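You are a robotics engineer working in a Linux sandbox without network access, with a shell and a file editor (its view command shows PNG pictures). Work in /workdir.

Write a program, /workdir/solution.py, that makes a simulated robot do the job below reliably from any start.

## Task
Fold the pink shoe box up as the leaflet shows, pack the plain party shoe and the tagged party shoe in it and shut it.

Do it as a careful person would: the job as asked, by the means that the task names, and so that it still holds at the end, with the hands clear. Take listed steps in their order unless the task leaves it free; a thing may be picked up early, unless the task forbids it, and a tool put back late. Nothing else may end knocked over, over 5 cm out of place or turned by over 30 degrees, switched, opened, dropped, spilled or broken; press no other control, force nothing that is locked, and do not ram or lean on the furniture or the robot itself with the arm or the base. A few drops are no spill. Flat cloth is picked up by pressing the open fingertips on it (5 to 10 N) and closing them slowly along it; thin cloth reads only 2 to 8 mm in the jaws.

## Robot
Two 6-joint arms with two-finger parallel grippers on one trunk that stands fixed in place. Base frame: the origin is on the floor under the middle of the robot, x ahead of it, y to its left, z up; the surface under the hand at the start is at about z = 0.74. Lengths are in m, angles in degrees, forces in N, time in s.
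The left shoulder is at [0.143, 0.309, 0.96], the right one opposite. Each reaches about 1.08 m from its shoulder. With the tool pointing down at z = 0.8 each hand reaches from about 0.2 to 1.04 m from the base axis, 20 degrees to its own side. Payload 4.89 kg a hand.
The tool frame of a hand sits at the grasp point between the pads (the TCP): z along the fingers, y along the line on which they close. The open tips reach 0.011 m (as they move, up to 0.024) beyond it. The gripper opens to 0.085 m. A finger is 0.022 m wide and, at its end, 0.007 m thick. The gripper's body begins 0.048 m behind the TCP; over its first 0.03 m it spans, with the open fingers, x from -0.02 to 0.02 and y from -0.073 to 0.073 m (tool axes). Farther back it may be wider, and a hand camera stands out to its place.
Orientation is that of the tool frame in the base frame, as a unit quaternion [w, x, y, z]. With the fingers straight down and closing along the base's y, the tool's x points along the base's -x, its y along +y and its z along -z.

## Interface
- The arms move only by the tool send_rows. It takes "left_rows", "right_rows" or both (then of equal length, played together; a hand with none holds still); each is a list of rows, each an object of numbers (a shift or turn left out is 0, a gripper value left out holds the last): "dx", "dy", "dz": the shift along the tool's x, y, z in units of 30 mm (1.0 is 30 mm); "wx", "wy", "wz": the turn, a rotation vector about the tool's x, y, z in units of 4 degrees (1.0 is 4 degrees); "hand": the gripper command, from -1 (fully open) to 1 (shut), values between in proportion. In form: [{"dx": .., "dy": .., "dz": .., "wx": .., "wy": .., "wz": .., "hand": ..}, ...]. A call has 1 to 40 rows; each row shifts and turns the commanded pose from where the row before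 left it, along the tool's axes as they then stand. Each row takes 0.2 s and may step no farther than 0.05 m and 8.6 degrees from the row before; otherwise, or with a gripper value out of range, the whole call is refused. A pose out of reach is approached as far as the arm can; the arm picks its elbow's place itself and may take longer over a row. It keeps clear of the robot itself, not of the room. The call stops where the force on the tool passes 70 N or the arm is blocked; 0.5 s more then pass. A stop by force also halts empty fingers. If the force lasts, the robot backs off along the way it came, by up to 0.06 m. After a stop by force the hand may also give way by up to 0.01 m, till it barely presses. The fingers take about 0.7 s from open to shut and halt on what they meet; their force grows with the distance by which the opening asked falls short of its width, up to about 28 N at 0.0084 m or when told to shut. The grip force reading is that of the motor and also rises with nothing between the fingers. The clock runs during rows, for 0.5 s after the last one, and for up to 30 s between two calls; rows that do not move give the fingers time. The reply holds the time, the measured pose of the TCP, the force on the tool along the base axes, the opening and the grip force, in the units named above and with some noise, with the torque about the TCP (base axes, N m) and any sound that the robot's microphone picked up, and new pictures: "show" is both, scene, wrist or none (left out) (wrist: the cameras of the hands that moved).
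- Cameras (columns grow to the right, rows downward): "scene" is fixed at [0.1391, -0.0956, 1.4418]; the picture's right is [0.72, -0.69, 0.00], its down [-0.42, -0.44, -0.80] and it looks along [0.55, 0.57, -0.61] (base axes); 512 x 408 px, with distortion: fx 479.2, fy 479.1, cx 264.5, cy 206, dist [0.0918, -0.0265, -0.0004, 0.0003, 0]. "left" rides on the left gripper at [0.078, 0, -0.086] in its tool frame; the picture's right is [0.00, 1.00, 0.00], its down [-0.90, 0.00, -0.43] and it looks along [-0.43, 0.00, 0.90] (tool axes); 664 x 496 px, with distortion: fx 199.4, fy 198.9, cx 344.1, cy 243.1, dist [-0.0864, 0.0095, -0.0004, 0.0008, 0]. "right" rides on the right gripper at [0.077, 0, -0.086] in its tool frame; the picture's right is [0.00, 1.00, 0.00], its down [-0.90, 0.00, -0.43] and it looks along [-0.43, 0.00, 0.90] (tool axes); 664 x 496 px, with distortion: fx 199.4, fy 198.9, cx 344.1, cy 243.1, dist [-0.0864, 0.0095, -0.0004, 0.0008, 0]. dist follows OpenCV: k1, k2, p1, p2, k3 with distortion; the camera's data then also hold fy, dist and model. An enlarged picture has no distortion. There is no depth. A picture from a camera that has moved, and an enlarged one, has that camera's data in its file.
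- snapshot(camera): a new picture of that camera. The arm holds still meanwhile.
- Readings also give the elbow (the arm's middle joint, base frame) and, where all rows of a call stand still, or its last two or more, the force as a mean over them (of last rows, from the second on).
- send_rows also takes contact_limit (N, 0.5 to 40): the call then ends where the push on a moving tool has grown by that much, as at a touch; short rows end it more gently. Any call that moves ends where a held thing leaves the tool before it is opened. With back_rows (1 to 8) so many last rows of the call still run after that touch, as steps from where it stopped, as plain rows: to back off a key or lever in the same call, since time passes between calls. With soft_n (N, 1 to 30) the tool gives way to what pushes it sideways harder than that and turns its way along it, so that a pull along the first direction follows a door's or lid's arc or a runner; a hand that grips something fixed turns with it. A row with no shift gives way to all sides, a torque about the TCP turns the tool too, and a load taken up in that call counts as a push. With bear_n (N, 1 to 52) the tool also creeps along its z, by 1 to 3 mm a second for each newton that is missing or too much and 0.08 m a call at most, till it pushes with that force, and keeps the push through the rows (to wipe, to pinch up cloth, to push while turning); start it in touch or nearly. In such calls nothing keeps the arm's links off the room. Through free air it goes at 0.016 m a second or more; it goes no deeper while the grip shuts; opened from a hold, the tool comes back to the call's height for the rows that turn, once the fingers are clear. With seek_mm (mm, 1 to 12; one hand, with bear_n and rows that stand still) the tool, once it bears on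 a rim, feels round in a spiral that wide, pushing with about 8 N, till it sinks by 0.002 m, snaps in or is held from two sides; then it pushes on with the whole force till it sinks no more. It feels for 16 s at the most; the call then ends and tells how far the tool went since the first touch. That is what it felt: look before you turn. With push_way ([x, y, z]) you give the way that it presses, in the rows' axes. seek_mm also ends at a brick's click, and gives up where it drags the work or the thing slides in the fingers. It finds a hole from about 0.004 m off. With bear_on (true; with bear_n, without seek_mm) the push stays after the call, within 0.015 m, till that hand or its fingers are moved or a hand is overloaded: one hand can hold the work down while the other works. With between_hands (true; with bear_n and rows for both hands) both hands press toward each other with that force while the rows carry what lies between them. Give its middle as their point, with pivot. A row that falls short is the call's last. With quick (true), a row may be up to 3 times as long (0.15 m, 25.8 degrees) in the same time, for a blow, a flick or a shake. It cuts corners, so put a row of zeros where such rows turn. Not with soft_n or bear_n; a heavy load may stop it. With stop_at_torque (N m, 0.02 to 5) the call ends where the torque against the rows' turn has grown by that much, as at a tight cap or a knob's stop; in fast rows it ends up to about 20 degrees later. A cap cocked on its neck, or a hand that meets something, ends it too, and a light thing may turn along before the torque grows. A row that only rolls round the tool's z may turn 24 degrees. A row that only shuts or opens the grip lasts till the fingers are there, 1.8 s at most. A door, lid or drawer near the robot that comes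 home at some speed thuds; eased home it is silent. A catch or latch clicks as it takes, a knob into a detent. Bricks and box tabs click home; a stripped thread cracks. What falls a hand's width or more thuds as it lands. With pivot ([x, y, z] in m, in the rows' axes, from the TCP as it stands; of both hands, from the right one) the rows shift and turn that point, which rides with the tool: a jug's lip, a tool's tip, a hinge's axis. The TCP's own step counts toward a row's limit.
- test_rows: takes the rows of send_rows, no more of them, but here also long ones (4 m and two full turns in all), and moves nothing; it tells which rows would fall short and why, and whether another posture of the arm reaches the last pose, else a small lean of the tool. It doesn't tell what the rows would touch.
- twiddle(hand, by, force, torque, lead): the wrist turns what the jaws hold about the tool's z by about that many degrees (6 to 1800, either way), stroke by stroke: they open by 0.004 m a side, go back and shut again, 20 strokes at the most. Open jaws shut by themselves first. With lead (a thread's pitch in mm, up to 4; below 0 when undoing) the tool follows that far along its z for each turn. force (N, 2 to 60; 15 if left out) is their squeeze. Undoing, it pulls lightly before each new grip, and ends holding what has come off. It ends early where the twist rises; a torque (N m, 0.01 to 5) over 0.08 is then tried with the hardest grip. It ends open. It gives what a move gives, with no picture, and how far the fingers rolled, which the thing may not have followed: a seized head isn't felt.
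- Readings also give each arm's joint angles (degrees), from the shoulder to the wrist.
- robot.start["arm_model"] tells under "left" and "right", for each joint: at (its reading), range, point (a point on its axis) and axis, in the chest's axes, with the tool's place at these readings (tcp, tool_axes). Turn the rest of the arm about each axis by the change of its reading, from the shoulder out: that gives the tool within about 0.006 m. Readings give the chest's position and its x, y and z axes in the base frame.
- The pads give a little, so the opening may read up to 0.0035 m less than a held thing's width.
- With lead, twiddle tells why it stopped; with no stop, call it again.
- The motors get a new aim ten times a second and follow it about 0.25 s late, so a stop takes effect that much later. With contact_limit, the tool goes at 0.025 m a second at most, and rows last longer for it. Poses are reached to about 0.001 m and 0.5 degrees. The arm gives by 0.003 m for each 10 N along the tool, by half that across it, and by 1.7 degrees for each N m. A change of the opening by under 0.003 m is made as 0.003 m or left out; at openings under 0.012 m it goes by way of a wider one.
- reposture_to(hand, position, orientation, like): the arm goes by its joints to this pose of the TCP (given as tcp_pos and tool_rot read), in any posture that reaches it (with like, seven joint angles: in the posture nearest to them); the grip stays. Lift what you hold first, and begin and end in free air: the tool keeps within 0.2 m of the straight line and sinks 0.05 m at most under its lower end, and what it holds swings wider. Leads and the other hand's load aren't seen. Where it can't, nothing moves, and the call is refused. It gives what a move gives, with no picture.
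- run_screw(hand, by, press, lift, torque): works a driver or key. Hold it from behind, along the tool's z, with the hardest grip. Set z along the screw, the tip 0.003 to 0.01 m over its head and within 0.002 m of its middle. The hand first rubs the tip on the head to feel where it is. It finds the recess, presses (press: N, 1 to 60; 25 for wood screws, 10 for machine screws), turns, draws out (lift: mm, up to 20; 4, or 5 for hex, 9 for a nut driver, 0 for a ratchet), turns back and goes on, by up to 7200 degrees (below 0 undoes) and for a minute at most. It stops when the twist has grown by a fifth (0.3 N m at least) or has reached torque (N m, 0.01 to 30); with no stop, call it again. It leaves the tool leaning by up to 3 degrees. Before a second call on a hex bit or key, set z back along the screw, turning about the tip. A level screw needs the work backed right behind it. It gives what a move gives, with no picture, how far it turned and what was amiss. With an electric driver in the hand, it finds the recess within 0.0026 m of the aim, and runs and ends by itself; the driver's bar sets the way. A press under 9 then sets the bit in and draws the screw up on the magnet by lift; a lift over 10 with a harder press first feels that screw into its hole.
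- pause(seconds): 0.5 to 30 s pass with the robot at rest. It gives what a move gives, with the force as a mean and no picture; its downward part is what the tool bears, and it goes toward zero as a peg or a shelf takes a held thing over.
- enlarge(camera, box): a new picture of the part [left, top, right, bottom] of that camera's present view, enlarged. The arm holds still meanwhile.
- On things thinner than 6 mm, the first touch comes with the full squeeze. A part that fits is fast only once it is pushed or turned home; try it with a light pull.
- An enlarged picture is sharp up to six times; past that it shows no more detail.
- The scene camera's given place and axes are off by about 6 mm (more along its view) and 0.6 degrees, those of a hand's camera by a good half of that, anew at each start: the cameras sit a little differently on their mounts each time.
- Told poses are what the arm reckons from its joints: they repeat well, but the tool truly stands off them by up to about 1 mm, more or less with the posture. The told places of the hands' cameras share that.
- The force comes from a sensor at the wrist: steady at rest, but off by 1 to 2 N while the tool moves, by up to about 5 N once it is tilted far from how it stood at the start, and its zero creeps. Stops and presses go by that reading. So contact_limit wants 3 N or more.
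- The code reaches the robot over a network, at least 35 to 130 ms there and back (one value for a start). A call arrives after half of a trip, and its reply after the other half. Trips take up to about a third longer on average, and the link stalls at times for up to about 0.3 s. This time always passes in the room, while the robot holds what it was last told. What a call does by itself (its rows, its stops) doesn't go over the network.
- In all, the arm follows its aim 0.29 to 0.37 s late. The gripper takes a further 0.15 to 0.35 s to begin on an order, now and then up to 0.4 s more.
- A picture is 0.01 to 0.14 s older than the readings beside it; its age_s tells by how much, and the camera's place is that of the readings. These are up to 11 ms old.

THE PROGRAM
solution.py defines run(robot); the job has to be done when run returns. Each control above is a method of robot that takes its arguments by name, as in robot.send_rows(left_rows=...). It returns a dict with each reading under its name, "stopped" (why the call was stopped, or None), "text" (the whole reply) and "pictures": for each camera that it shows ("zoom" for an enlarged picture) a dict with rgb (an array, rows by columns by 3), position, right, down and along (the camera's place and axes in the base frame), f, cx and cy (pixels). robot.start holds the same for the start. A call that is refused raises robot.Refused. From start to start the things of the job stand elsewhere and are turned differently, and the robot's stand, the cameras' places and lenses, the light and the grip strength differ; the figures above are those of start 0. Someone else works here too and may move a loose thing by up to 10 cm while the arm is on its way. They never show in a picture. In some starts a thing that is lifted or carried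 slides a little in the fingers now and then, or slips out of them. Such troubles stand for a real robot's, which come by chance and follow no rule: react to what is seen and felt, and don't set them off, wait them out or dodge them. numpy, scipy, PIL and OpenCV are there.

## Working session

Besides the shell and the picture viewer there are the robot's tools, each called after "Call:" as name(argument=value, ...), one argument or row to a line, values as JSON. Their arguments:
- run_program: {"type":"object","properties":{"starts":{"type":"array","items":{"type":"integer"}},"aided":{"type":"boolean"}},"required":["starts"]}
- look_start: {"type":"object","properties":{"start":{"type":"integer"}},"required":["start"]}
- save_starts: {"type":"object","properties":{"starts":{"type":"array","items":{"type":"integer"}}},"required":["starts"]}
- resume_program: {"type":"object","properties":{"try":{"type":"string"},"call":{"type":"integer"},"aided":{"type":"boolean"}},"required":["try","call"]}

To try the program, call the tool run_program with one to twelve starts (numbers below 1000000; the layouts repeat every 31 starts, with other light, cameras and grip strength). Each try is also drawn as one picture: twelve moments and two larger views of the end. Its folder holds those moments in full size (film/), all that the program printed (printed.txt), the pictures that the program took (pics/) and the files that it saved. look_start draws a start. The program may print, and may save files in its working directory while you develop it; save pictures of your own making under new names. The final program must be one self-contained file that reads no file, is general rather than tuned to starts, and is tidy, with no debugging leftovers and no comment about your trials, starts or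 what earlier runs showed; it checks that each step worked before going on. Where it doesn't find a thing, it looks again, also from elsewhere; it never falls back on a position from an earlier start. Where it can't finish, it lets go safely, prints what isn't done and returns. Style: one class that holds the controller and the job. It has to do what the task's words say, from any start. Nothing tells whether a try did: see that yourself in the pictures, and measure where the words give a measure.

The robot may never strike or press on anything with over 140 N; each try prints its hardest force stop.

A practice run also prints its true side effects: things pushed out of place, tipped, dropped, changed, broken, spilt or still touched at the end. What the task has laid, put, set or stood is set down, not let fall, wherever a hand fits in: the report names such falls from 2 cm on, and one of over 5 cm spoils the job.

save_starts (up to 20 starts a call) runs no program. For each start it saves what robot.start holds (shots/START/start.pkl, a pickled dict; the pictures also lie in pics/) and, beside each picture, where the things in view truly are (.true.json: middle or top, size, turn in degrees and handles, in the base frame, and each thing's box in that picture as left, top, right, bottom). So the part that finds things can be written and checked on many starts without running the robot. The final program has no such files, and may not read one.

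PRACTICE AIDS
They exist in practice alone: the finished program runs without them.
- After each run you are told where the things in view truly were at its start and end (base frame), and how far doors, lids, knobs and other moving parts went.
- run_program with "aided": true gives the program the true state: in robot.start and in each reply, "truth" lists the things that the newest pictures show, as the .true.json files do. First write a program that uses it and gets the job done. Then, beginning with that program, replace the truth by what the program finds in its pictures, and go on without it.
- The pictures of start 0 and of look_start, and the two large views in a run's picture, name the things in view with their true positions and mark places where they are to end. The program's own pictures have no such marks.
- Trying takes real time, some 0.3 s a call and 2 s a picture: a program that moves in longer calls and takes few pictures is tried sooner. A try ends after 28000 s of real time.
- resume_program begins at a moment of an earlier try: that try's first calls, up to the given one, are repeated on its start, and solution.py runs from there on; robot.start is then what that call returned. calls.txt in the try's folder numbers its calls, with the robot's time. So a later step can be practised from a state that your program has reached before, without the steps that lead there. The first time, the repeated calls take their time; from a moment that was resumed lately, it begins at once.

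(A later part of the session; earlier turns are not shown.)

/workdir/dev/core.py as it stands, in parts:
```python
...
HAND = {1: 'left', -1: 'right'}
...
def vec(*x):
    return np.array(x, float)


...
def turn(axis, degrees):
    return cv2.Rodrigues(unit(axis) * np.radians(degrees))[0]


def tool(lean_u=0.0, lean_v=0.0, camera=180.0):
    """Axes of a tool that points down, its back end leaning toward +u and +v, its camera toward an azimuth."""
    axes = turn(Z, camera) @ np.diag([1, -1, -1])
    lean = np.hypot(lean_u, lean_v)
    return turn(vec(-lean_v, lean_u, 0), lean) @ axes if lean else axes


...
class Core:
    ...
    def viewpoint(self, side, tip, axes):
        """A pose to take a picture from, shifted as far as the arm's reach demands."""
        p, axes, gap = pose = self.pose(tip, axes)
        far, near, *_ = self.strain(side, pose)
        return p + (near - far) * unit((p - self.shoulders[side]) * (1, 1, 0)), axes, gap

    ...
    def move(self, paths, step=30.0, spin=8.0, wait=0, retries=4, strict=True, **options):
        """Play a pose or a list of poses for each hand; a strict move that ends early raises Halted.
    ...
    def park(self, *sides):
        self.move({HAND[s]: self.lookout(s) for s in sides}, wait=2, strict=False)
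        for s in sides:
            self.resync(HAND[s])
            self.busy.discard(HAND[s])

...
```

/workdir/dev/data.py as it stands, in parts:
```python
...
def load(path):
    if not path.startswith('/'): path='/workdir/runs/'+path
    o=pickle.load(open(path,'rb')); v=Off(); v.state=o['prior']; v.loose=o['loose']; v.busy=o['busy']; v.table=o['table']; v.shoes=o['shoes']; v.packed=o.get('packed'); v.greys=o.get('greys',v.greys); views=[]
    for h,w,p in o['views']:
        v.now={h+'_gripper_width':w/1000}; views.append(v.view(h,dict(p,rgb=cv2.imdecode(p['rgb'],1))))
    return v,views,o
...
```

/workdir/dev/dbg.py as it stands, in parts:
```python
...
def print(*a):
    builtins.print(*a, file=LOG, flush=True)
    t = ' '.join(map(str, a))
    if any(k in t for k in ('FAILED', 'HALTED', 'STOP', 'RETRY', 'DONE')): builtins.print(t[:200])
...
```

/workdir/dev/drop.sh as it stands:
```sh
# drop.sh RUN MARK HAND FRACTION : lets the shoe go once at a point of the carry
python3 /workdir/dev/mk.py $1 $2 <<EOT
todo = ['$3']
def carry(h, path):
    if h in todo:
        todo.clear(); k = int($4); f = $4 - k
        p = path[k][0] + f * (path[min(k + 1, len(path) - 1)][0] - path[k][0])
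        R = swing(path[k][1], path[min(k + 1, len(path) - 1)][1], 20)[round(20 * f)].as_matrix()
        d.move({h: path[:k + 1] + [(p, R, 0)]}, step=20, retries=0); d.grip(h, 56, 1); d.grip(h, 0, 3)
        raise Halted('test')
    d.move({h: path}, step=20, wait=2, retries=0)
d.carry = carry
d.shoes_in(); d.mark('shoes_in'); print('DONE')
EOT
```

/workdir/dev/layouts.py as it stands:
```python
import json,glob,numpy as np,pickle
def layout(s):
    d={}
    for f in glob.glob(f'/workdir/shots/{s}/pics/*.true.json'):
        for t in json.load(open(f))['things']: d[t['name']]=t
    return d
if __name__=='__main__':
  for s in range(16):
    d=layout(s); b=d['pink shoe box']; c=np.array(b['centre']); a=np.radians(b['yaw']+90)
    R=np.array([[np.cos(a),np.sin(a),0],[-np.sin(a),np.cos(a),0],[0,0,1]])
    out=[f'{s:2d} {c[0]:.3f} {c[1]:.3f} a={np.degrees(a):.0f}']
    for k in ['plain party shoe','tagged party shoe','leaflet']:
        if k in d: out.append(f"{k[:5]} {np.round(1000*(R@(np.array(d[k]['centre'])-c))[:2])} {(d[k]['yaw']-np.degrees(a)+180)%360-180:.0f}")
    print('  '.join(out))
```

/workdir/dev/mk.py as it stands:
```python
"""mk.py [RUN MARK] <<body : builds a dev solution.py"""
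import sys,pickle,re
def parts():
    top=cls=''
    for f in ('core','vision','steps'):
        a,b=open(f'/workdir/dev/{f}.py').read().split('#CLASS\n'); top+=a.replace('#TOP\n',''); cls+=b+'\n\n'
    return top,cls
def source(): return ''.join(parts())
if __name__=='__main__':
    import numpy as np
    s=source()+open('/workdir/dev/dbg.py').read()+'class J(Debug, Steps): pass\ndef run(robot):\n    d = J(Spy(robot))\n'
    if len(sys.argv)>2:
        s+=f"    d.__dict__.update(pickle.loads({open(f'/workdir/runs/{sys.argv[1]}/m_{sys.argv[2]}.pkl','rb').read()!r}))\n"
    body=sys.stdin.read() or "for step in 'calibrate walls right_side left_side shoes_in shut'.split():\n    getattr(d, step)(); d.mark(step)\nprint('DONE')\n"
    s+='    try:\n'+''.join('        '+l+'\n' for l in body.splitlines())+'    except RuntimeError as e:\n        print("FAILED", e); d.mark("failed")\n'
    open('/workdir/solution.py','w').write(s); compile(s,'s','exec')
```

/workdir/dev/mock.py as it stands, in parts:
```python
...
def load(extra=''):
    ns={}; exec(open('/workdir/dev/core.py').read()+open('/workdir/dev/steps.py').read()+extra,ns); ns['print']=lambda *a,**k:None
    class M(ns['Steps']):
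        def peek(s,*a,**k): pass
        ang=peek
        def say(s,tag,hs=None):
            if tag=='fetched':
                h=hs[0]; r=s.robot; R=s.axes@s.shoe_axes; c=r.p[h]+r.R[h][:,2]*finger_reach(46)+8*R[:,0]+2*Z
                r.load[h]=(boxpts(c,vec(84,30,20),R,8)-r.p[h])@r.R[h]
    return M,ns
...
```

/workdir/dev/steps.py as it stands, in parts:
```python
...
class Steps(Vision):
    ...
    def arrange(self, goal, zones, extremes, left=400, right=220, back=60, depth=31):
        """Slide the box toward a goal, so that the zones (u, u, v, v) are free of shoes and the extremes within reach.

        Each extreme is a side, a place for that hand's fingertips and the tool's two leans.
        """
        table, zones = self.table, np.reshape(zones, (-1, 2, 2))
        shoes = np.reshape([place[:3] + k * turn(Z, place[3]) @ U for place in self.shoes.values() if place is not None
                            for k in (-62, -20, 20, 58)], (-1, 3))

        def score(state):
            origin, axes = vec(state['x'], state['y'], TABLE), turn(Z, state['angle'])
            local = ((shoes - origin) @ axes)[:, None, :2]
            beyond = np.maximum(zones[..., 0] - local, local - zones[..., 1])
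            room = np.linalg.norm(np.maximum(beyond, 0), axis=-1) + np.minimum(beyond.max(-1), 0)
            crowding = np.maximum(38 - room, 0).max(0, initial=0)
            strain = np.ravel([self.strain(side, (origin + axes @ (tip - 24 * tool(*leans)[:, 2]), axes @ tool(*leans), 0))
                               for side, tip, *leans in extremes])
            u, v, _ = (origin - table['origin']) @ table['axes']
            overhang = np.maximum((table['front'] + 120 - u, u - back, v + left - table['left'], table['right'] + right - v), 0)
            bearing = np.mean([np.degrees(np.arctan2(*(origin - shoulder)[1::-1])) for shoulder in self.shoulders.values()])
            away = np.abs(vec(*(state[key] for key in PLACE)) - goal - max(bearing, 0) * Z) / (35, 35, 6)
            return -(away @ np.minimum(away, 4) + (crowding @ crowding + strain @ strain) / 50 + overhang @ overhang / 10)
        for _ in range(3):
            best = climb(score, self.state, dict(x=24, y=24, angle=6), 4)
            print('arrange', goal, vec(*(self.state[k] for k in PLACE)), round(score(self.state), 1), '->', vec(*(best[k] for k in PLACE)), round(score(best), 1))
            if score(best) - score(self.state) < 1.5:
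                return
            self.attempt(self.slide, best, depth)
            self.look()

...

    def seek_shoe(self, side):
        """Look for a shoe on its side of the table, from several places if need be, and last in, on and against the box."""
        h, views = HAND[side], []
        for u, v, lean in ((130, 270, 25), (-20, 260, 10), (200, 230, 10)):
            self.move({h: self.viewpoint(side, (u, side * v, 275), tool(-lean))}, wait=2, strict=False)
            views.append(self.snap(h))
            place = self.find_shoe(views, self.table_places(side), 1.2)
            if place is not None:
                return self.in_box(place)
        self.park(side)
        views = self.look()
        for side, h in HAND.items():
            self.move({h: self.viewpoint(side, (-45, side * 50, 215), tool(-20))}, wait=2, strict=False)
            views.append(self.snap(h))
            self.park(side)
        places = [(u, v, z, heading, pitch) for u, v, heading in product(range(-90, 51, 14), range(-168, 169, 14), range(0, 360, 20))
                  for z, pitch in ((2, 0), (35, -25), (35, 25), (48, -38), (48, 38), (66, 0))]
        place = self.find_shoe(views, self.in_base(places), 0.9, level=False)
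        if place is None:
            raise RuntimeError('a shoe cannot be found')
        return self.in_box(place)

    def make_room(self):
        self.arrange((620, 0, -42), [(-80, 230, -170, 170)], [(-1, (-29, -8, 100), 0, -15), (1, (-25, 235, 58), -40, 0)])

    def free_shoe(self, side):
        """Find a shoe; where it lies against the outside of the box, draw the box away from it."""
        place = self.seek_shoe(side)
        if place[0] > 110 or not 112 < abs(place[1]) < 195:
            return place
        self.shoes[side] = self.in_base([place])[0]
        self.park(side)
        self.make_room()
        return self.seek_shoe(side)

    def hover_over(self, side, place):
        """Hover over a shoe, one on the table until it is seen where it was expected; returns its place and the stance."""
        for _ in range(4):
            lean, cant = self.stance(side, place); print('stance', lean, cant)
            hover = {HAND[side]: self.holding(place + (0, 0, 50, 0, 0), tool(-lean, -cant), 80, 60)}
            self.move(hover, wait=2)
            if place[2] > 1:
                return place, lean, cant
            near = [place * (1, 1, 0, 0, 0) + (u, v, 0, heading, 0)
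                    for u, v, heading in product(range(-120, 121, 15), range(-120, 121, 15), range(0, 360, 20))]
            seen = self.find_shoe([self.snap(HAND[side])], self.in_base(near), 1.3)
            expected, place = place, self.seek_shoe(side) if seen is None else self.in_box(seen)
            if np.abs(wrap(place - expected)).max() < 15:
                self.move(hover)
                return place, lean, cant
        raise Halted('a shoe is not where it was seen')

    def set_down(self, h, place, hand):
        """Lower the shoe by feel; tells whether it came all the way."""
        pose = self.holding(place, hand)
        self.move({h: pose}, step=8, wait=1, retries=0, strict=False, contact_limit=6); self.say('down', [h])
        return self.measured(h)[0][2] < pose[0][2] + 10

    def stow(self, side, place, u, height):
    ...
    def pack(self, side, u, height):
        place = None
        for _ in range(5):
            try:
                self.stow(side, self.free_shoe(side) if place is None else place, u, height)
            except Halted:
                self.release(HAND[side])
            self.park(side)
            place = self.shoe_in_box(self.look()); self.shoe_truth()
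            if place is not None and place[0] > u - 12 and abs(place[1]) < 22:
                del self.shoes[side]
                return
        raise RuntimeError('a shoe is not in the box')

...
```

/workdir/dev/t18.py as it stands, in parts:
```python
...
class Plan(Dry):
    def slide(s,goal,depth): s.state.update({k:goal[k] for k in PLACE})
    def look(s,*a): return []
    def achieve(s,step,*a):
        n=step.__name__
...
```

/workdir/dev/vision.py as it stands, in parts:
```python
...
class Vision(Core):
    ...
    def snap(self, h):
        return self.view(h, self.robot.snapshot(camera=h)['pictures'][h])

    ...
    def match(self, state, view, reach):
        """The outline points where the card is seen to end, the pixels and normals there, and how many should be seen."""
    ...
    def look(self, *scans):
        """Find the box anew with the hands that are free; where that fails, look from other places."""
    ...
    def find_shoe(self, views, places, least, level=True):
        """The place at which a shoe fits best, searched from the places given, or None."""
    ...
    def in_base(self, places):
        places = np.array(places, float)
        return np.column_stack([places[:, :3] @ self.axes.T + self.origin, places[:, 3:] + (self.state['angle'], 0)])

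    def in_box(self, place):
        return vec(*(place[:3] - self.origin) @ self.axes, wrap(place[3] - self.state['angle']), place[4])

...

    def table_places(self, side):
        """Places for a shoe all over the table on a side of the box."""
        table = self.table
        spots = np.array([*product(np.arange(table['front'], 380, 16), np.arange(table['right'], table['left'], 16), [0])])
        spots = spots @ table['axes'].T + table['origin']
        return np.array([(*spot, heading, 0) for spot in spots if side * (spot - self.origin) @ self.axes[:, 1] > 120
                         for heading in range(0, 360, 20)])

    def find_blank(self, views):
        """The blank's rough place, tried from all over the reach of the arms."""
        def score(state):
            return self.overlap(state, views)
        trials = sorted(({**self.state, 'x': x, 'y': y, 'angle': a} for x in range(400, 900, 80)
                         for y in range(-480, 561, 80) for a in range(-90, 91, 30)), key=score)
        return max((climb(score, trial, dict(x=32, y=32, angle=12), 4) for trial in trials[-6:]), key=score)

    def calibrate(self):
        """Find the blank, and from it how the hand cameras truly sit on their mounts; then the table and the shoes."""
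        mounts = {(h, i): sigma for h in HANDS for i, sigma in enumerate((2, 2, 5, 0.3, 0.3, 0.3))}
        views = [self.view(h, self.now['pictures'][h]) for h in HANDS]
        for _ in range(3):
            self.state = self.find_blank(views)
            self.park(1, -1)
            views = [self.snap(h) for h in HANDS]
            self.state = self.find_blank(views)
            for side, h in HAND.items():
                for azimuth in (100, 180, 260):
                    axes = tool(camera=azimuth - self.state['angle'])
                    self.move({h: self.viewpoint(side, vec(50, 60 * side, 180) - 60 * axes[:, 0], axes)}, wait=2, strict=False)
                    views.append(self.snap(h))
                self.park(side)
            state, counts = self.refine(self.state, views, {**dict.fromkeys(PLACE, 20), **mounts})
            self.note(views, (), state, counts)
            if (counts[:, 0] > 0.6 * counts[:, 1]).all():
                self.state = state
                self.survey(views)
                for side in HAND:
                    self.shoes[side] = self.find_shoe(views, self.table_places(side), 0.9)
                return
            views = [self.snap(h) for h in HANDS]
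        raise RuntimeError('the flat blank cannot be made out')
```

View /workdir/pics/w.png

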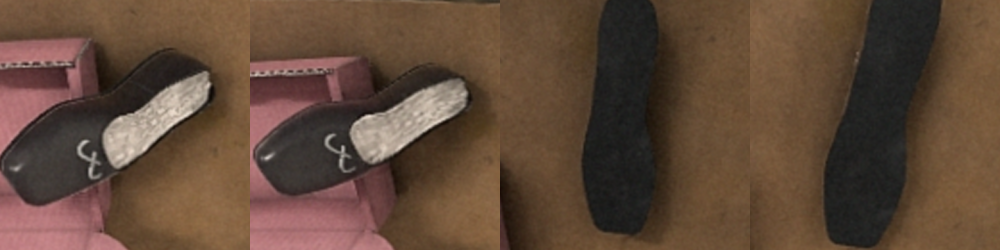

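```bash
cd /workdir/dev; python3 - <<'EOF'
s=open('steps.py').read()
old=s[s.index('    def seek_shoe('):s.index('    def hover_over(')]
new='''    def make_room(self):
        self.arrange((620, 0, -42), [(-80, 230, -170, 170)], [(-1, (-29, -8, 100), 0, -15), (1, (-25, 235, 58), -40, 0)])

    def stray_shoe(self):
        """The place of a shoe that lies in, on or against the box, as seen from four sides, or None."""
        views = self.look()
        for side, h in HAND.items():
            self.move({h: self.viewpoint(side, (-45, side * 50, 215), tool(-20))}, wait=2, strict=False)
            views.append(self.snap(h))
            self.park(side)
        places = [(u, v, z, heading, pitch) for u, v, heading in product(range(-90, 51, 14), range(-168, 169, 14), range(0, 360, 20))
                  for z, pitch in ((2, 0), (35, -25), (35, 25), (48, -38), (48, 38), (66, 0))]
        place = self.find_shoe(views, self.in_base(places), 0.9, level=False)
        return None if place is None else self.in_box(place)

    def seek_shoe(self, side):
        """Look for a shoe on its side of the table, from several places if need be; draw the box away from one beside it."""
        h, views = HAND[side], []
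        for u, v, lean in ((130, 270, 25), (-20, 260, 10), (200, 230, 10)):
            self.move({h: self.viewpoint(side, (u, side * v, 275), tool(-lean))}, wait=2, strict=False)
            views.append(self.snap(h))
            self.shoes[side] = found = self.find_shoe(views, self.table_places(side), 1.2)
            if found is not None:
                if (np.abs(self.in_box(found)[:2]) > (160, 195)).any():
                    return self.in_box(found)
                break
        self.park(side)
        stray = self.stray_shoe()
        if stray is not None and (found is None or stray[2] > 12):
            return stray
        if found is None:
            raise RuntimeError('a shoe cannot be found')
        self.make_room()
        return self.in_box(found)

'''
s=s.replace(old,new).replace("self.free_shoe(side) if","self.seek_shoe(side) if")
open('steps.py','w').write(s)
EOF
cd ..; sh dev/drop.sh 070_start33 left_side left 2.85
```

```text
(no output)
```

Call:
resume_program(
  try="070_start33",
  call=194,
  aided=true,
)

```text
start 33: the program ran to its end; ended at 647 s after 83 calls; force stops 0; side effects: none; picture: runs/077_start33/film.png
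truly, at the start (base frame, m): pink shoe box middle [0.627, -0.085, 0.741], turned -129.0 degrees; plain party shoe middle [0.966, -0.06, 0.76], turned -65.0 degrees; pink shoe box inside top [0.63, -0.087, 0.743], turned -129.0 degrees; tagged party shoe middle [0.564, -0.384, 0.76], turned -53.0 degrees; pink shoe box left front ear middle [0.637, 0.083, 0.741], turned to -0.0 degrees (shut 90.0, open 0.0); pink shoe box front wall middle [0.55, -0.021, 0.741], turned to 0.0 degrees (shut 90.0, open 0.0); pink shoe box left outer wall middle [0.716, 0.023, 0.741], turned to 0.0 degrees (shut 90.0, open 0.0); pink shoe box left wall top middle [0.739, 0.05, 0.741], turned to 0.0 degrees (shut 90.0, open 0.0); pink shoe box right lid wing middle [0.706, -0.306, 0.741], turned to 0.0 degrees (shut 90.0, open 0.0); steel shank middle [0.486, -0.595, 0.779], turned 135.0 degrees; pink shoe box left inner wall middle [0.76, 0.077, 0.741], turned to 0.0 degrees (shut 90.0, open 0.0); pink shoe box right back ear middle [0.618, -0.253, 0.741], turned to 0.0 degrees (shut 90.0, open 0.0); pink shoe box right inner wall middle [0.494, -0.246, 0.741], turned to 0.0 degrees (shut 90.0, open 0.0); pink shoe box right wall top middle [0.516, -0.22, 0.741], turned to 0.0 degrees (shut 90.0, open 0.0); pink shoe box right front ear middle [0.464, -0.127, 0.741], turned to -0.0 degrees (shut 90.0, open 0.0); leather sole middle [0.403, -0.623, 0.782], turned 135.0 degrees
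truly, at the end (base frame, m): pink shoe box middle [0.625, -0.016, 0.741], turned -132.0 degrees; plain party shoe middle [0.649, -0.04, 0.763], turned -124.0 degrees; pink shoe box inside top [0.628, -0.019, 0.743], turned -132.0 degrees; tagged party shoe middle [0.602, 0.004, 0.763], turned 47.0 degrees; pink shoe box right lid wing middle [0.597, -0.152, 0.874], turned to 0.7 degrees (shut 90.0, open 0.0); pink shoe box tuck flap middle [0.677, -0.063, 0.967], turned to 1.1 degrees (shut 90.0, open 0.0); pink shoe box left lid wing middle [0.757, 0.028, 0.874], turned to 0.7 degrees (shut 90.0, open 0.0); pink shoe box right wall top middle [0.555, -0.095, 0.805], turned to 85.6 degrees (shut 90.0, open 0.0); pink shoe box lid middle [0.677, -0.062, 0.872], turned to 0.1 degrees (shut 90.0, open 0.0); pink shoe box left wall top middle [0.695, 0.063, 0.804], turned to 91.3 degrees (shut 90.0, open 0.0); pink shoe box right outer wall middle [0.553, -0.097, 0.773], turned to 89.6 degrees (shut 90.0, open 0.0); pink shoe box right inner wall middle [0.557, -0.092, 0.774], turned to 93.7 degrees (shut 90.0, open 0.0); pink shoe box left front ear middle [0.666, 0.088, 0.772], turned to 89.6 degrees (shut 90.0, open 0.0); pink shoe box left outer wall middle [0.697, 0.065, 0.773], turned to 89.6 degrees (shut 90.0, open 0.0); pink shoe box left inner wall middle [0.692, 0.06, 0.773], turned to 88.0 degrees (shut 90.0, open 0.0); pink shoe box front wall middle [0.573, 0.03, 0.773], turned to 89.1 degrees (shut 90.0, open 0.0)
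truly, parts that move: pink shoe box left front ear turns from 90 (shut) to 0 (open) degrees: -0 at the start, -0 to 89.9 on the way, 89.6 at the end; pink shoe box front wall turns from 90 (shut) to 0 (open) degrees: 0 at the start, 0 to 89.9 on the way, 89.1 at the end; pink shoe box left outer wall turns from 90 (shut) to 0 (open) degrees: 0 at the start, 0 to 89.6 on the way, 89.6 at the end; pink shoe box left wall top turns from 90 (shut) to 0 (open) degrees: 0 at the start, 0 to 92.1 on the way, 91.3 at the end; pink shoe box right lid wing turns from 90 (shut) to 0 (open) degrees: 0 at the start, 0 to 0.7 on the way, 0.7 at the end; pink shoe box left inner wall turns from 90 (shut) to 0 (open) degrees: 0 at the start, 0 to 88 on the way, 88 at the end; pink shoe box right back ear turns from 90 (shut) to 0 (open) degrees: 0 at the start, 0 to 89.6 on the way, 89.6 at the end; pink shoe box right inner wall turns from 90 (shut) to 0 (open) degrees: 0 at the start, 0 to 93.7 on the way, 93.7 at the end
[50] down |l [-3 8 27] F[-0 0 1] w45.5 STOP in row 10 (left hand): the force on the tool changed by as much as was asked; the commanded pose now lies on the row's line, as far along as the tool got
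DONE
```

```bash
cd /workdir; cut -c1-170 $(ls -d runs/* | tail -1)/log.txt | grep -v " look " | tail -n +6
```

```text
[19] fetched |l [284 194 17] F[-1 1 0] w39.1
[28] shoe -0.13 [17.4 37.2 2.6 67.8 0. ]
   S  plain[-26. 134.  71.] h-68 t43 z[0.736, 0.885] tagge[ 203. -318.   20.] h-12 t0 z[0.74, 0.78]
[30] shoe 0.89 [449.9 120.3 0. -2.8 0. ]
[32] shoe 1.51 [ -7.4 119.8 0. -63.6 0. ]
[41] shoe 1.15 [-21.8 122.8 53. -72. -38.6] ERRplain[-0.4 0.6 -2.4] -4 t43
stance 0 5
[45] fetched |l [-26 140 63] F[0 1 1] w45.5
[50] down |l [-3 8 27] F[-0 0 1] w45.5 STOP in row 10 (left hand): the force on the tool changed by as much as was asked; the commanded pose now lies on the row's line, a
[55] shoe 1.56 [-10.2 -0.6 2.6 -89.2 0. ] ERRplain[-0.6 2.5 -0.4] -2 t0
   S  plain[-13.  -1.  23.] h-87 t0 z[0.743, 0.783] tagge[ 203. -318.   20.] h-12 t0 z[0.74, 0.78]
[60] spread |l [-17 1 19] F[-3 0 5] w62.9
[65] shoe 1.75 [ 35. -0.4 2.6 -87. 0. ] ERRplain[-0.1 1.3 -0.4] -4 t0
[67] shoe 2.03 [ 195.1 -317.2 0. -10. 0. ] ERRtagge[ 1.2 -1. 0. ] 2 t0
stance 0 0
[69] shoe 2.08 [ 195.4 -315.5 0. -9.6 0. ] ERRtagge[1.1 0.7 0. ] 2 t0
[73] fetched |r [ 187 -314 18] F[ 0 0 -0] w45.2
[78] down |r [-29 -8 28] F[-0 0 -1] w45.2
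[83] shoe 1.39 [-28.9 -1.2 2.6 91.6 0. ] ERRtagge[-2.2 -2. -0.4] 3 t0
   S  plain[33. -1. 23.] h-83 t0 z[0.743, 0.783] tagge[-31.   1.  23.] h88 t0 z[0.743, 0.783]
=== shoes_in [83] t=647
DONE
```

```bash
cd /workdir; sh dev/drop.sh 070_start33 left_side right 3.5
```

```text
(no output)
```

Call:
resume_program(
  try="070_start33",
  call=194,
  aided=true,
)

```text
start 33: the program ran to its end; ended at 652 s after 85 calls; force stops 0; side effects: tagged party shoe was let fall 4 cm into its place; picture: runs/078_start33/film.png
truly, at the start (base frame, m): pink shoe box middle [0.627, -0.085, 0.741], turned -129.0 degrees; plain party shoe middle [0.966, -0.06, 0.76], turned -65.0 degrees; pink shoe box inside top [0.63, -0.087, 0.743], turned -129.0 degrees; tagged party shoe middle [0.564, -0.384, 0.76], turned -53.0 degrees; pink shoe box left front ear middle [0.637, 0.083, 0.741], turned to -0.0 degrees (shut 90.0, open 0.0); pink shoe box front wall middle [0.55, -0.021, 0.741], turned to 0.0 degrees (shut 90.0, open 0.0); pink shoe box left outer wall middle [0.716, 0.023, 0.741], turned to 0.0 degrees (shut 90.0, open 0.0); pink shoe box left wall top middle [0.739, 0.05, 0.741], turned to 0.0 degrees (shut 90.0, open 0.0); pink shoe box right lid wing middle [0.706, -0.306, 0.741], turned to 0.0 degrees (shut 90.0, open 0.0); steel shank middle [0.486, -0.595, 0.779], turned 135.0 degrees; pink shoe box left inner wall middle [0.76, 0.077, 0.741], turned to 0.0 degrees (shut 90.0, open 0.0); pink shoe box right back ear middle [0.618, -0.253, 0.741], turned to 0.0 degrees (shut 90.0, open 0.0); pink shoe box right inner wall middle [0.494, -0.246, 0.741], turned to 0.0 degrees (shut 90.0, open 0.0); pink shoe box right wall top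 middle [0.516, -0.22, 0.741], turned to 0.0 degrees (shut 90.0, open 0.0); pink shoe box right front ear middle [0.464, -0.127, 0.741], turned to -0.0 degrees (shut 90.0, open 0.0); leather sole middle [0.403, -0.623, 0.782], turned 135.0 degrees
truly, at the end (base frame, m): pink shoe box middle [0.623, -0.014, 0.741], turned -132.0 degrees; plain party shoe middle [0.647, -0.042, 0.763], turned -131.0 degrees; pink shoe box inside top [0.626, -0.016, 0.743], turned -132.0 degrees; tagged party shoe middle [0.602, 0.008, 0.763], turned 49.0 degrees; pink shoe box right lid wing middle [0.594, -0.15, 0.874], turned to 0.7 degrees (shut 90.0, open 0.0); pink shoe box tuck flap middle [0.675, -0.06, 0.967], turned to 1.1 degrees (shut 90.0, open 0.0); pink shoe box left lid wing middle [0.755, 0.03, 0.874], turned to 0.7 degrees (shut 90.0, open 0.0); pink shoe box right wall top middle [0.553, -0.092, 0.805], turned to 85.4 degrees (shut 90.0, open 0.0); pink shoe box lid middle [0.675, -0.06, 0.872], turned to 0.1 degrees (shut 90.0, open 0.0); pink shoe box left wall top middle [0.693, 0.065, 0.804], turned to 91.6 degrees (shut 90.0, open 0.0); pink shoe box right outer wall middle [0.55, -0.095, 0.773], turned to 89.6 degrees (shut 90.0, open 0.0); pink shoe box left front ear middle [0.664, 0.09, 0.772], turned to 89.6 degrees (shut 90.0, open 0.0); pink shoe box right inner wall middle [0.555, -0.089, 0.774], turned to 93.9 degrees (shut 90.0, open 0.0); pink shoe box left outer wall middle [0.695, 0.067, 0.773], turned to 89.6 degrees (shut 90.0, open 0.0); pink shoe box left inner wall middle [0.69, 0.062, 0.773], turned to 87.7 degrees (shut 90.0, open 0.0); pink shoe box front wall middle [0.571, 0.033, 0.773], turned to 89.0 degrees (shut 90.0, open 0.0)
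truly, parts that move: pink shoe box left front ear turns from 90 (shut) to 0 (open) degrees: -0 at the start, -0 to 89.9 on the way, 89.6 at the end; pink shoe box front wall turns from 90 (shut) to 0 (open) degrees: 0 at the start, 0 to 89.9 on the way, 89 at the end; pink shoe box left outer wall turns from 90 (shut) to 0 (open) degrees: 0 at the start, 0 to 89.6 on the way, 89.6 at the end; pink shoe box left wall top turns from 90 (shut) to 0 (open) degrees: 0 at the start, 0 to 92.1 on the way, 91.6 at the end; pink shoe box right lid wing turns from 90 (shut) to 0 (open) degrees: 0 at the start, 0 to 0.7 on the way, 0.7 at the end; pink shoe box left inner wall turns from 90 (shut) to 0 (open) degrees: 0 at the start, 0 to 87.7 on the way, 87.7 at the end; pink shoe box right back ear turns from 90 (shut) to 0 (open) degrees: 0 at the start, 0 to 89.6 on the way, 89.6 at the end; pink shoe box right inner wall turns from 90 (shut) to 0 (open) degrees: 0 at the start, 0 to 93.9 on the way, 93.9 at the end
[24] down |l [-4 8 22] F[ 2 1 -1] w39.1 STOP in row 10 (left hand): the force on the tool changed by as much as was asked; the commanded pose now lies on the row's line, as far along as the tool got
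[80] down |r [-29 -6 29] F[0 1 0] w38.9 STOP in row 9 (right hand): the force on the tool changed by as much as was asked; the commanded pose now lies on the row's line, as far along as the tool got
DONE
```

```bash
cd /workdir; cut -c1-170 $(ls -d runs/* | tail -1)/log.txt | grep -v " look " | tail -n +15
```

```text
[47] fetched |r [ 191 -316 18] F[-0 -0 -1] w45.5
[56] shoe 0.63 [ -13. -42.2 2.6 -104.2 0. ] ERRplain[ 37.6 -49.9 -0.4] -14 t0 ERRtagge[ -0.9 -17.9 -36.4] 167 t27
   S  plain[37. -4. 23.] h-90 t0 z[0.743, 0.783] tagge[-31. -41.  59.] h89 t27 z[0.743, 0.854]
[58] shoe 0.68 [370.6 -90.4 0. -93.1 0. ]
[60] shoe 0.73 [-163.3 -336.5 0. 105.3 0. ]
[62] shoe 0.73 [-163.3 -336.5 0. 105.3 0. ]
[71] shoe 1.45 [-31.4 -51.7 45. 96.8 25.2] ERRtagge[-2.2 1.7 4.1] 7 t27
stance 25 0
[75] fetched |r [-31 -50 65] F[0 1 3] w38.9
[80] down |r [-29 -6 29] F[0 1 0] w38.9 STOP in row 9 (right hand): the force on the tool changed by as much as was asked; the commanded pose now lies on the row's line, 
[85] shoe 1.36 [-26.5 1.3 2.6 95.4 0. ] ERRtagge[-2.3 -4. -0.4] 5 t0
   S  plain[36. -4. 23.] h-90 t0 z[0.743, 0.783] tagge[-31.   4.  23.] h90 t0 z[0.743, 0.783]
=== shoes_in [85] t=652
DONE
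```

```bash
cd /workdir/dev; python3 - <<'EOF'
import glob,pickle,re,numpy as np,os
for d in sorted(glob.glob('../runs/0[5-9]*')):
    if not os.path.exists(d+'/m_calibrate.pkl'): continue
    pos={}
    for f in sorted(glob.glob(d+'/[bs]_*.pkl'),key=lambda f:f[-7:]):
        o=pickle.load(open(f,'rb'))
        for k,t in o.get('things',{}).items():
            if 'party' in k and t['centre'][2]<.7615: pos.setdefault(k[:5],[]).append((int(f[-7:-4]),*np.round(1000*np.array(t['centre'][:2]))))
    out=''
    for k,p in pos.items():
        p=np.array(p); j=np.linalg.norm(np.diff(p[:,1:],axis=0),axis=1)
        out+=''.join(f' {k} moved {j[i]:.0f} at {p[i,0]:.0f}-{p[i+1,0]:.0f};' for i in np.flatnonzero(j>5))
    big=[m.group(0) for m in re.finditer(r'\[\d+\] look \S+ \S+ d\[([^\]]*)\]',open(d+'/log.txt').read()) if np.abs(np.array(m.group(1).split(),float)).max()>22]
    print(d[8:],out,[re.sub(' look.* d',' ',b) for b in big[:4]])
EOF
```

```text
Traceback (most recent call last):
  File "<stdin>", line 13, in <module>
FileNotFoundError: [Errno 2] No such file or directory: '../runs/050_start10/log.txt'
```

```bash
cd /workdir/dev; cat > moved.py <<'EOF'
import glob,pickle,re,numpy as np,os,sys
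for d in sorted(glob.glob('../runs/'+(sys.argv[1] if len(sys.argv)>1 else '0[5-9]')+'*')):
    if not os.path.exists(d+'/m_calibrate.pkl') or not os.path.exists(d+'/log.txt'): continue
    pos={}
    for f in sorted(glob.glob(d+'/[bs]_*.pkl'),key=lambda f:f[-7:]):
        o=pickle.load(open(f,'rb'))
        for k,t in o.get('things',{}).items():
            if 'party' in k and t['centre'][2]<.7615: pos.setdefault(k[:5],[]).append((int(f[-7:-4]),*np.round(1000*np.array(t['centre'][:2]))))
    out=''
    for k,p in pos.items():
        p=np.array(p); j=np.linalg.norm(np.diff(p[:,1:],axis=0),axis=1)
        out+=''.join(f' {k} moved {j[i]:.0f} at {p[i,0]:.0f}-{p[i+1,0]:.0f};' for i in np.flatnonzero(j>5))
    big=[m.group(0) for m in re.finditer(r'\[\d+\] look \S+ \S+ d\[([^\]]*)\]',open(d+'/log.txt').read()) if np.abs(np.array(m.group(1).split(),float)).max()>22]
    print(d[8:],out,[re.sub(' look.* d',' ',b) for b in big[:3]])
EOF
python3 moved.py
```

```text
057_start1  ['[266] [24.1 0.1]']
057_start2  plain moved 7 at 117-146; ['[329] [25.4 1.1]']
057_start3  ['[129] [-12.6 -63.8]', '[133] [40.1 -2.9]', '[137] [97.5 -3.2]']
057_start4  tagge moved 87 at 101-124; ['[253] [24.7 0.5]']
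063_start3  ['[256] [24.8 -0.4]']
063_start5  []
063_start6  tagge moved 68 at 235-244; ['[283] [23.3 0.5]']
063_start7  ['[263] [25.2 -0.1]']
064_start11  plain moved 62 at 205-214; []
064_start12  []
064_start13  ['[264] [23.1 0.6]']
064_start14  ['[276] [24.5 0.5]']
064_start15  plain moved 501 at 205-278; plain moved 44 at 278-285; tagge moved 455 at 234-278; tagge moved 36 at 278-285; ['[245] [-12.9 71.6]', '[266] [476.3 -40.8]', '[266] [ 30.1 -214.3]']
064_start36  ['[253] [23.2 0. ]']
064_start8  []
065_start12  ['[271] [22.7 0.6]']
065_start15  ['[272] [22.4 -0.4]']
065_start8  ['[273] [25.1 0.1]']
065_start9  ['[293] [22.5 0.1]']
068_start0  []
070_start0  plain moved 6 at 44-52; []
070_start33  ['[275] [25.6 -0.9]']
071_start31  []
072_start62  ['[273] [34.2 -0.3]']
```

```bash
cd /workdir/dev; cat > t23.py <<'EOF'
from data import *
import re,time
for run in '064_start11 064_start13 065_start8 065_start9 065_start12 070_start33 072_start62'.split():
    L=open(f'../runs/{run}/log.txt').read().split('\n'); out=''
    for i,l in enumerate(L):
        if l.startswith('arrange') and not L[i-2].startswith('arrange') and not L[i-3].startswith('arrange'):
            m=[x for x in L[:i] if ' look ' in x][-1]; n=int(re.match(r'\[(\d+)\]',m).group(1))
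            if n>230: continue
            v,views,o=load(f'{run}/b_{n:03d}.pkl'); v.state=o['state']; out+=f' |{n}'
            for side,p in v.shoes.items():
                if len(p)==4: p=vec(p[0],p[1],740,p[-1],0)
                t=time.time()
                near=np.array([p*(1,1,1,0,0)+(u,w,0,h,0) for u,w,h in product(range(-120,121,15),range(-120,121,15),range(0,360,20))])
                v.find_shoe(views,near,1.3); out+=f' {v.score:.2f}/{np.linalg.norm(v.got[:2]-p[:2]):.0f}'
    print(run,out,round(time.time()-t,2))
EOF
python3 t23.py
```

```text
064_start11  |40 1.40/1 1.64/1 |83 0.55/169 1.22/1 |136 0.67/2 1.37/0 |190 0.21/134 1.55/0 0.16
064_start13  |39 1.49/1 1.28/7 |82 1.00/107 0.68/130 |135 0.04/183 1.06/146 |189 0.63/65 1.20/4 0.16
065_start8  |42 1.49/1 1.43/2 |85 0.66/172 0.61/141 |139 0.87/4 0.79/144 |194 0.60/171 1.50/2 0.16
065_start9  |40 1.58/1 1.26/4 |83 0.69/166 0.62/1 |138 0.07/56 0.76/11 |192 0.93/177 1.35/2 0.16
065_start12  |41 1.65/0 1.21/31 |84 0.65/4 0.98/89 |138 0.42/2 0.93/116 |192 0.49/64 1.41/61 0.13
070_start33  |41 1.44/3 1.54/0 |84 0.70/118 0.40/149 |138 0.70/155 0.97/13 |194 0.78/9 1.50/0 0.13
072_start62  |40 1.52/1 1.54/0 |83 0.65/1 0.14/93 |139 1.67/1 0.93/1 |193 1.34/1 0.66/81 0.16
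```

```bash
cd /workdir/dev; python3 - <<'EOF'
s=open('vision.py').read()
old=s[s.index('    def table_places('):s.index('    def find_blank(')]
new='''    def spot_shoe(self, side, views, least):
        """Seek a shoe all over the table on a side of the box, and keep its place in mind; returns it, or None."""
        table = self.table
        spots = np.array([*product(np.arange(table['front'], 380, 16), np.arange(table['right'], table['left'], 16), [0])])
        spots = spots @ table['axes'].T + table['origin']
        u, v, _ = ((spots - self.origin) @ self.axes).T
        places = [(*spot, heading, 0) for spot in spots[side * v > np.where(u > 160, 40, 120)] for heading in range(0, 360, 20)]
        place = self.find_shoe(views, np.array(places), least)
        if place is not None:
            self.shoes[side] = place
        return place

'''
s=s.replace(old,new).replace("self.shoes[side] = self.find_shoe(views, self.table_places(side), 0.9)","self.spot_shoe(side, views, 0.9)")
open('vision.py','w').write(s)
s=open('steps.py').read()
s=s.replace("self.shoes[side] = found = self.find_shoe(views, self.table_places(side), 1.2)","found = self.spot_shoe(side, views, 1.2)").replace("> (160, 195)","> (260, 195)")
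s=s.replace("""        table, zones = self.table, np.reshape(zones, (-1, 2, 2))
        shoes = np.reshape([place[:3] + k * turn(Z, place[3]) @ U for place in self.shoes.values() if place is not None
                            for k in (-62, -20, 20, 58)], (-1, 3))
""","""        table, zones, views = self.table, np.reshape(zones, (-1, 2, 2)), self.look()
        for side in self.shoes:
            self.spot_shoe(side, views, 1.45)
        shoes = np.reshape([place[:3] + k * turn(Z, place[3]) @ U for place in self.shoes.values() for k in (-62, -20, 20, 58)], (-1, 3))
""")
s=s.replace("del self.shoes[side]","self.shoes.pop(side, None)")
open('steps.py','w').write(s)
s=open('t23.py').read()
s=s[:s.index("                near=np")]+"                q=p.copy(); v.spot_shoe(side,views,9); out+=f' {v.score:.2f}/{np.linalg.norm(v.got[:2]-q[:2]):.0f}'\n    print(run,out,round(time.time()-t,2))\n"
open('t23.py','w').write(s)
s=open('t18.py').read()
s=s.replace("    def look(s,*a): return []","    def look(s,*a): return []\n    def spot_shoe(s,*a): pass")
open('t18.py','w').write(s)
EOF
python3 t23.py; python3 - <<'EOF'
import sys; sys.path.insert(0,'/workdir/dev')
from data import *
for f in sorted(glob.glob('/workdir/runs/0[67]*/s_017.pkl')):
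    v,views,o=load(f); out=''
    for side in HAND: v.spot_shoe(side,views,.9); out+=f' {v.score:.2f} {v.in_box(v.got)[[0,1,3]].round()}'
    print(f.split('/')[3],out)
EOF
```

```text
064_start11  |40 1.40/2 1.64/1 |83 0.76/278 1.22/1 |136 0.67/2 1.37/0 |190 0.65/233 1.55/1 0.24
064_start13  |39 1.49/1 1.28/7 |82 1.00/106 0.89/344 |135 0.69/310 1.04/147 |189 0.72/233 1.20/4 0.26
065_start8  |42 1.49/1 1.43/3 |85 0.78/273 0.82/295 |139 0.69/200 0.80/144 |194 0.70/194 1.50/2 0.25
065_start9  |40 1.58/1 1.26/4 |83 0.76/295 0.62/1 |138 0.76/331 0.76/10 |192 0.93/176 1.36/2 0.27
065_start12  |41 1.65/1 1.21/30 |84 0.69/321 0.99/89 |138 0.71/280 0.93/117 |192 0.75/232 1.41/61 0.22
070_start33  |41 1.44/3 1.54/0 |84 0.79/177 0.71/341 |138 0.71/156 0.97/13 |194 0.85/188 1.50/1 0.29
072_start62  |40 1.53/1 1.54/0 |83 0.69/308 0.40/304 |139 1.67/1 0.94/289 |193 1.34/1 0.66/82 0.18
063_start3  1.68 [-57. 306.  30.] 1.41 [ 335. -102.   62.]
063_start5  1.50 [119. 308.  11.] 1.43 [ 279. -190.   32.]
063_start6  1.68 [ -5. 317. -14.] 1.47 [ 227. -208.   39.]
063_start7  1.46 [163. 261.  -7.] 1.48 [ 267. -200.  -23.]
064_start11  1.43 [268. 273. -61.] 1.57 [  20. -285.  -17.]
064_start12  1.67 [166. 315.  45.] 1.20 [ 280. -208.  177.]
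064_start13  1.47 [179. 258.  13.] 1.40 [ 244. -233.   41.]
064_start14  1.64 [178. 240.   1.] 1.47 [ 223. -261.   25.]
064_start15  1.39 [294. 212. -18.] 1.11 [  17. -219.  -30.]
064_start36  1.47 [119. 308.  10.] 1.38 [ 279. -190.   33.]
064_start8  1.62 [197. 218. -41.] 1.46 [  67. -332.   -7.]
065_start12  1.68 [165. 315.  45.] 1.24 [ 278. -209.  177.]
065_start15  1.41 [294. 212. -18.] 1.11 [  16. -218.  -30.]
065_start8  1.62 [197. 218. -41.] 1.47 [  66. -331.   -6.]
065_start9  1.54 [134. 270.   7.] 1.35 [ 224. -225.   27.]
068_start0  1.51 [204. 245.  19.] 1.55 [  86. -298.   19.]
070_start0  1.46 [204. 245.  20.] 1.50 [  86. -296.   19.]
070_start33  1.49 [246. 236. -31.] 1.61 [ 141. -272.  -11.]
071_start31  1.47 [202. 245.  21.] 1.53 [  86. -297.   18.]
072_start62  1.48 [204. 245.  19.] 1.55 [  86. -298.   19.]
```

```bash
cd /workdir/dev; python3 t18.py | cut -c1-60 | head -2; cd ..; python3 dev/mk.py </dev/null; for f in core vision steps; do cp dev/$f.py dev/${f}_v12.py; done
```

```text
0 front(548,477,2) | back(494,447,-17) farR=14 bench=-19| ri
1 front(677,-87,-19) | back(638,-63,-44) | right(674,-27,-46
```

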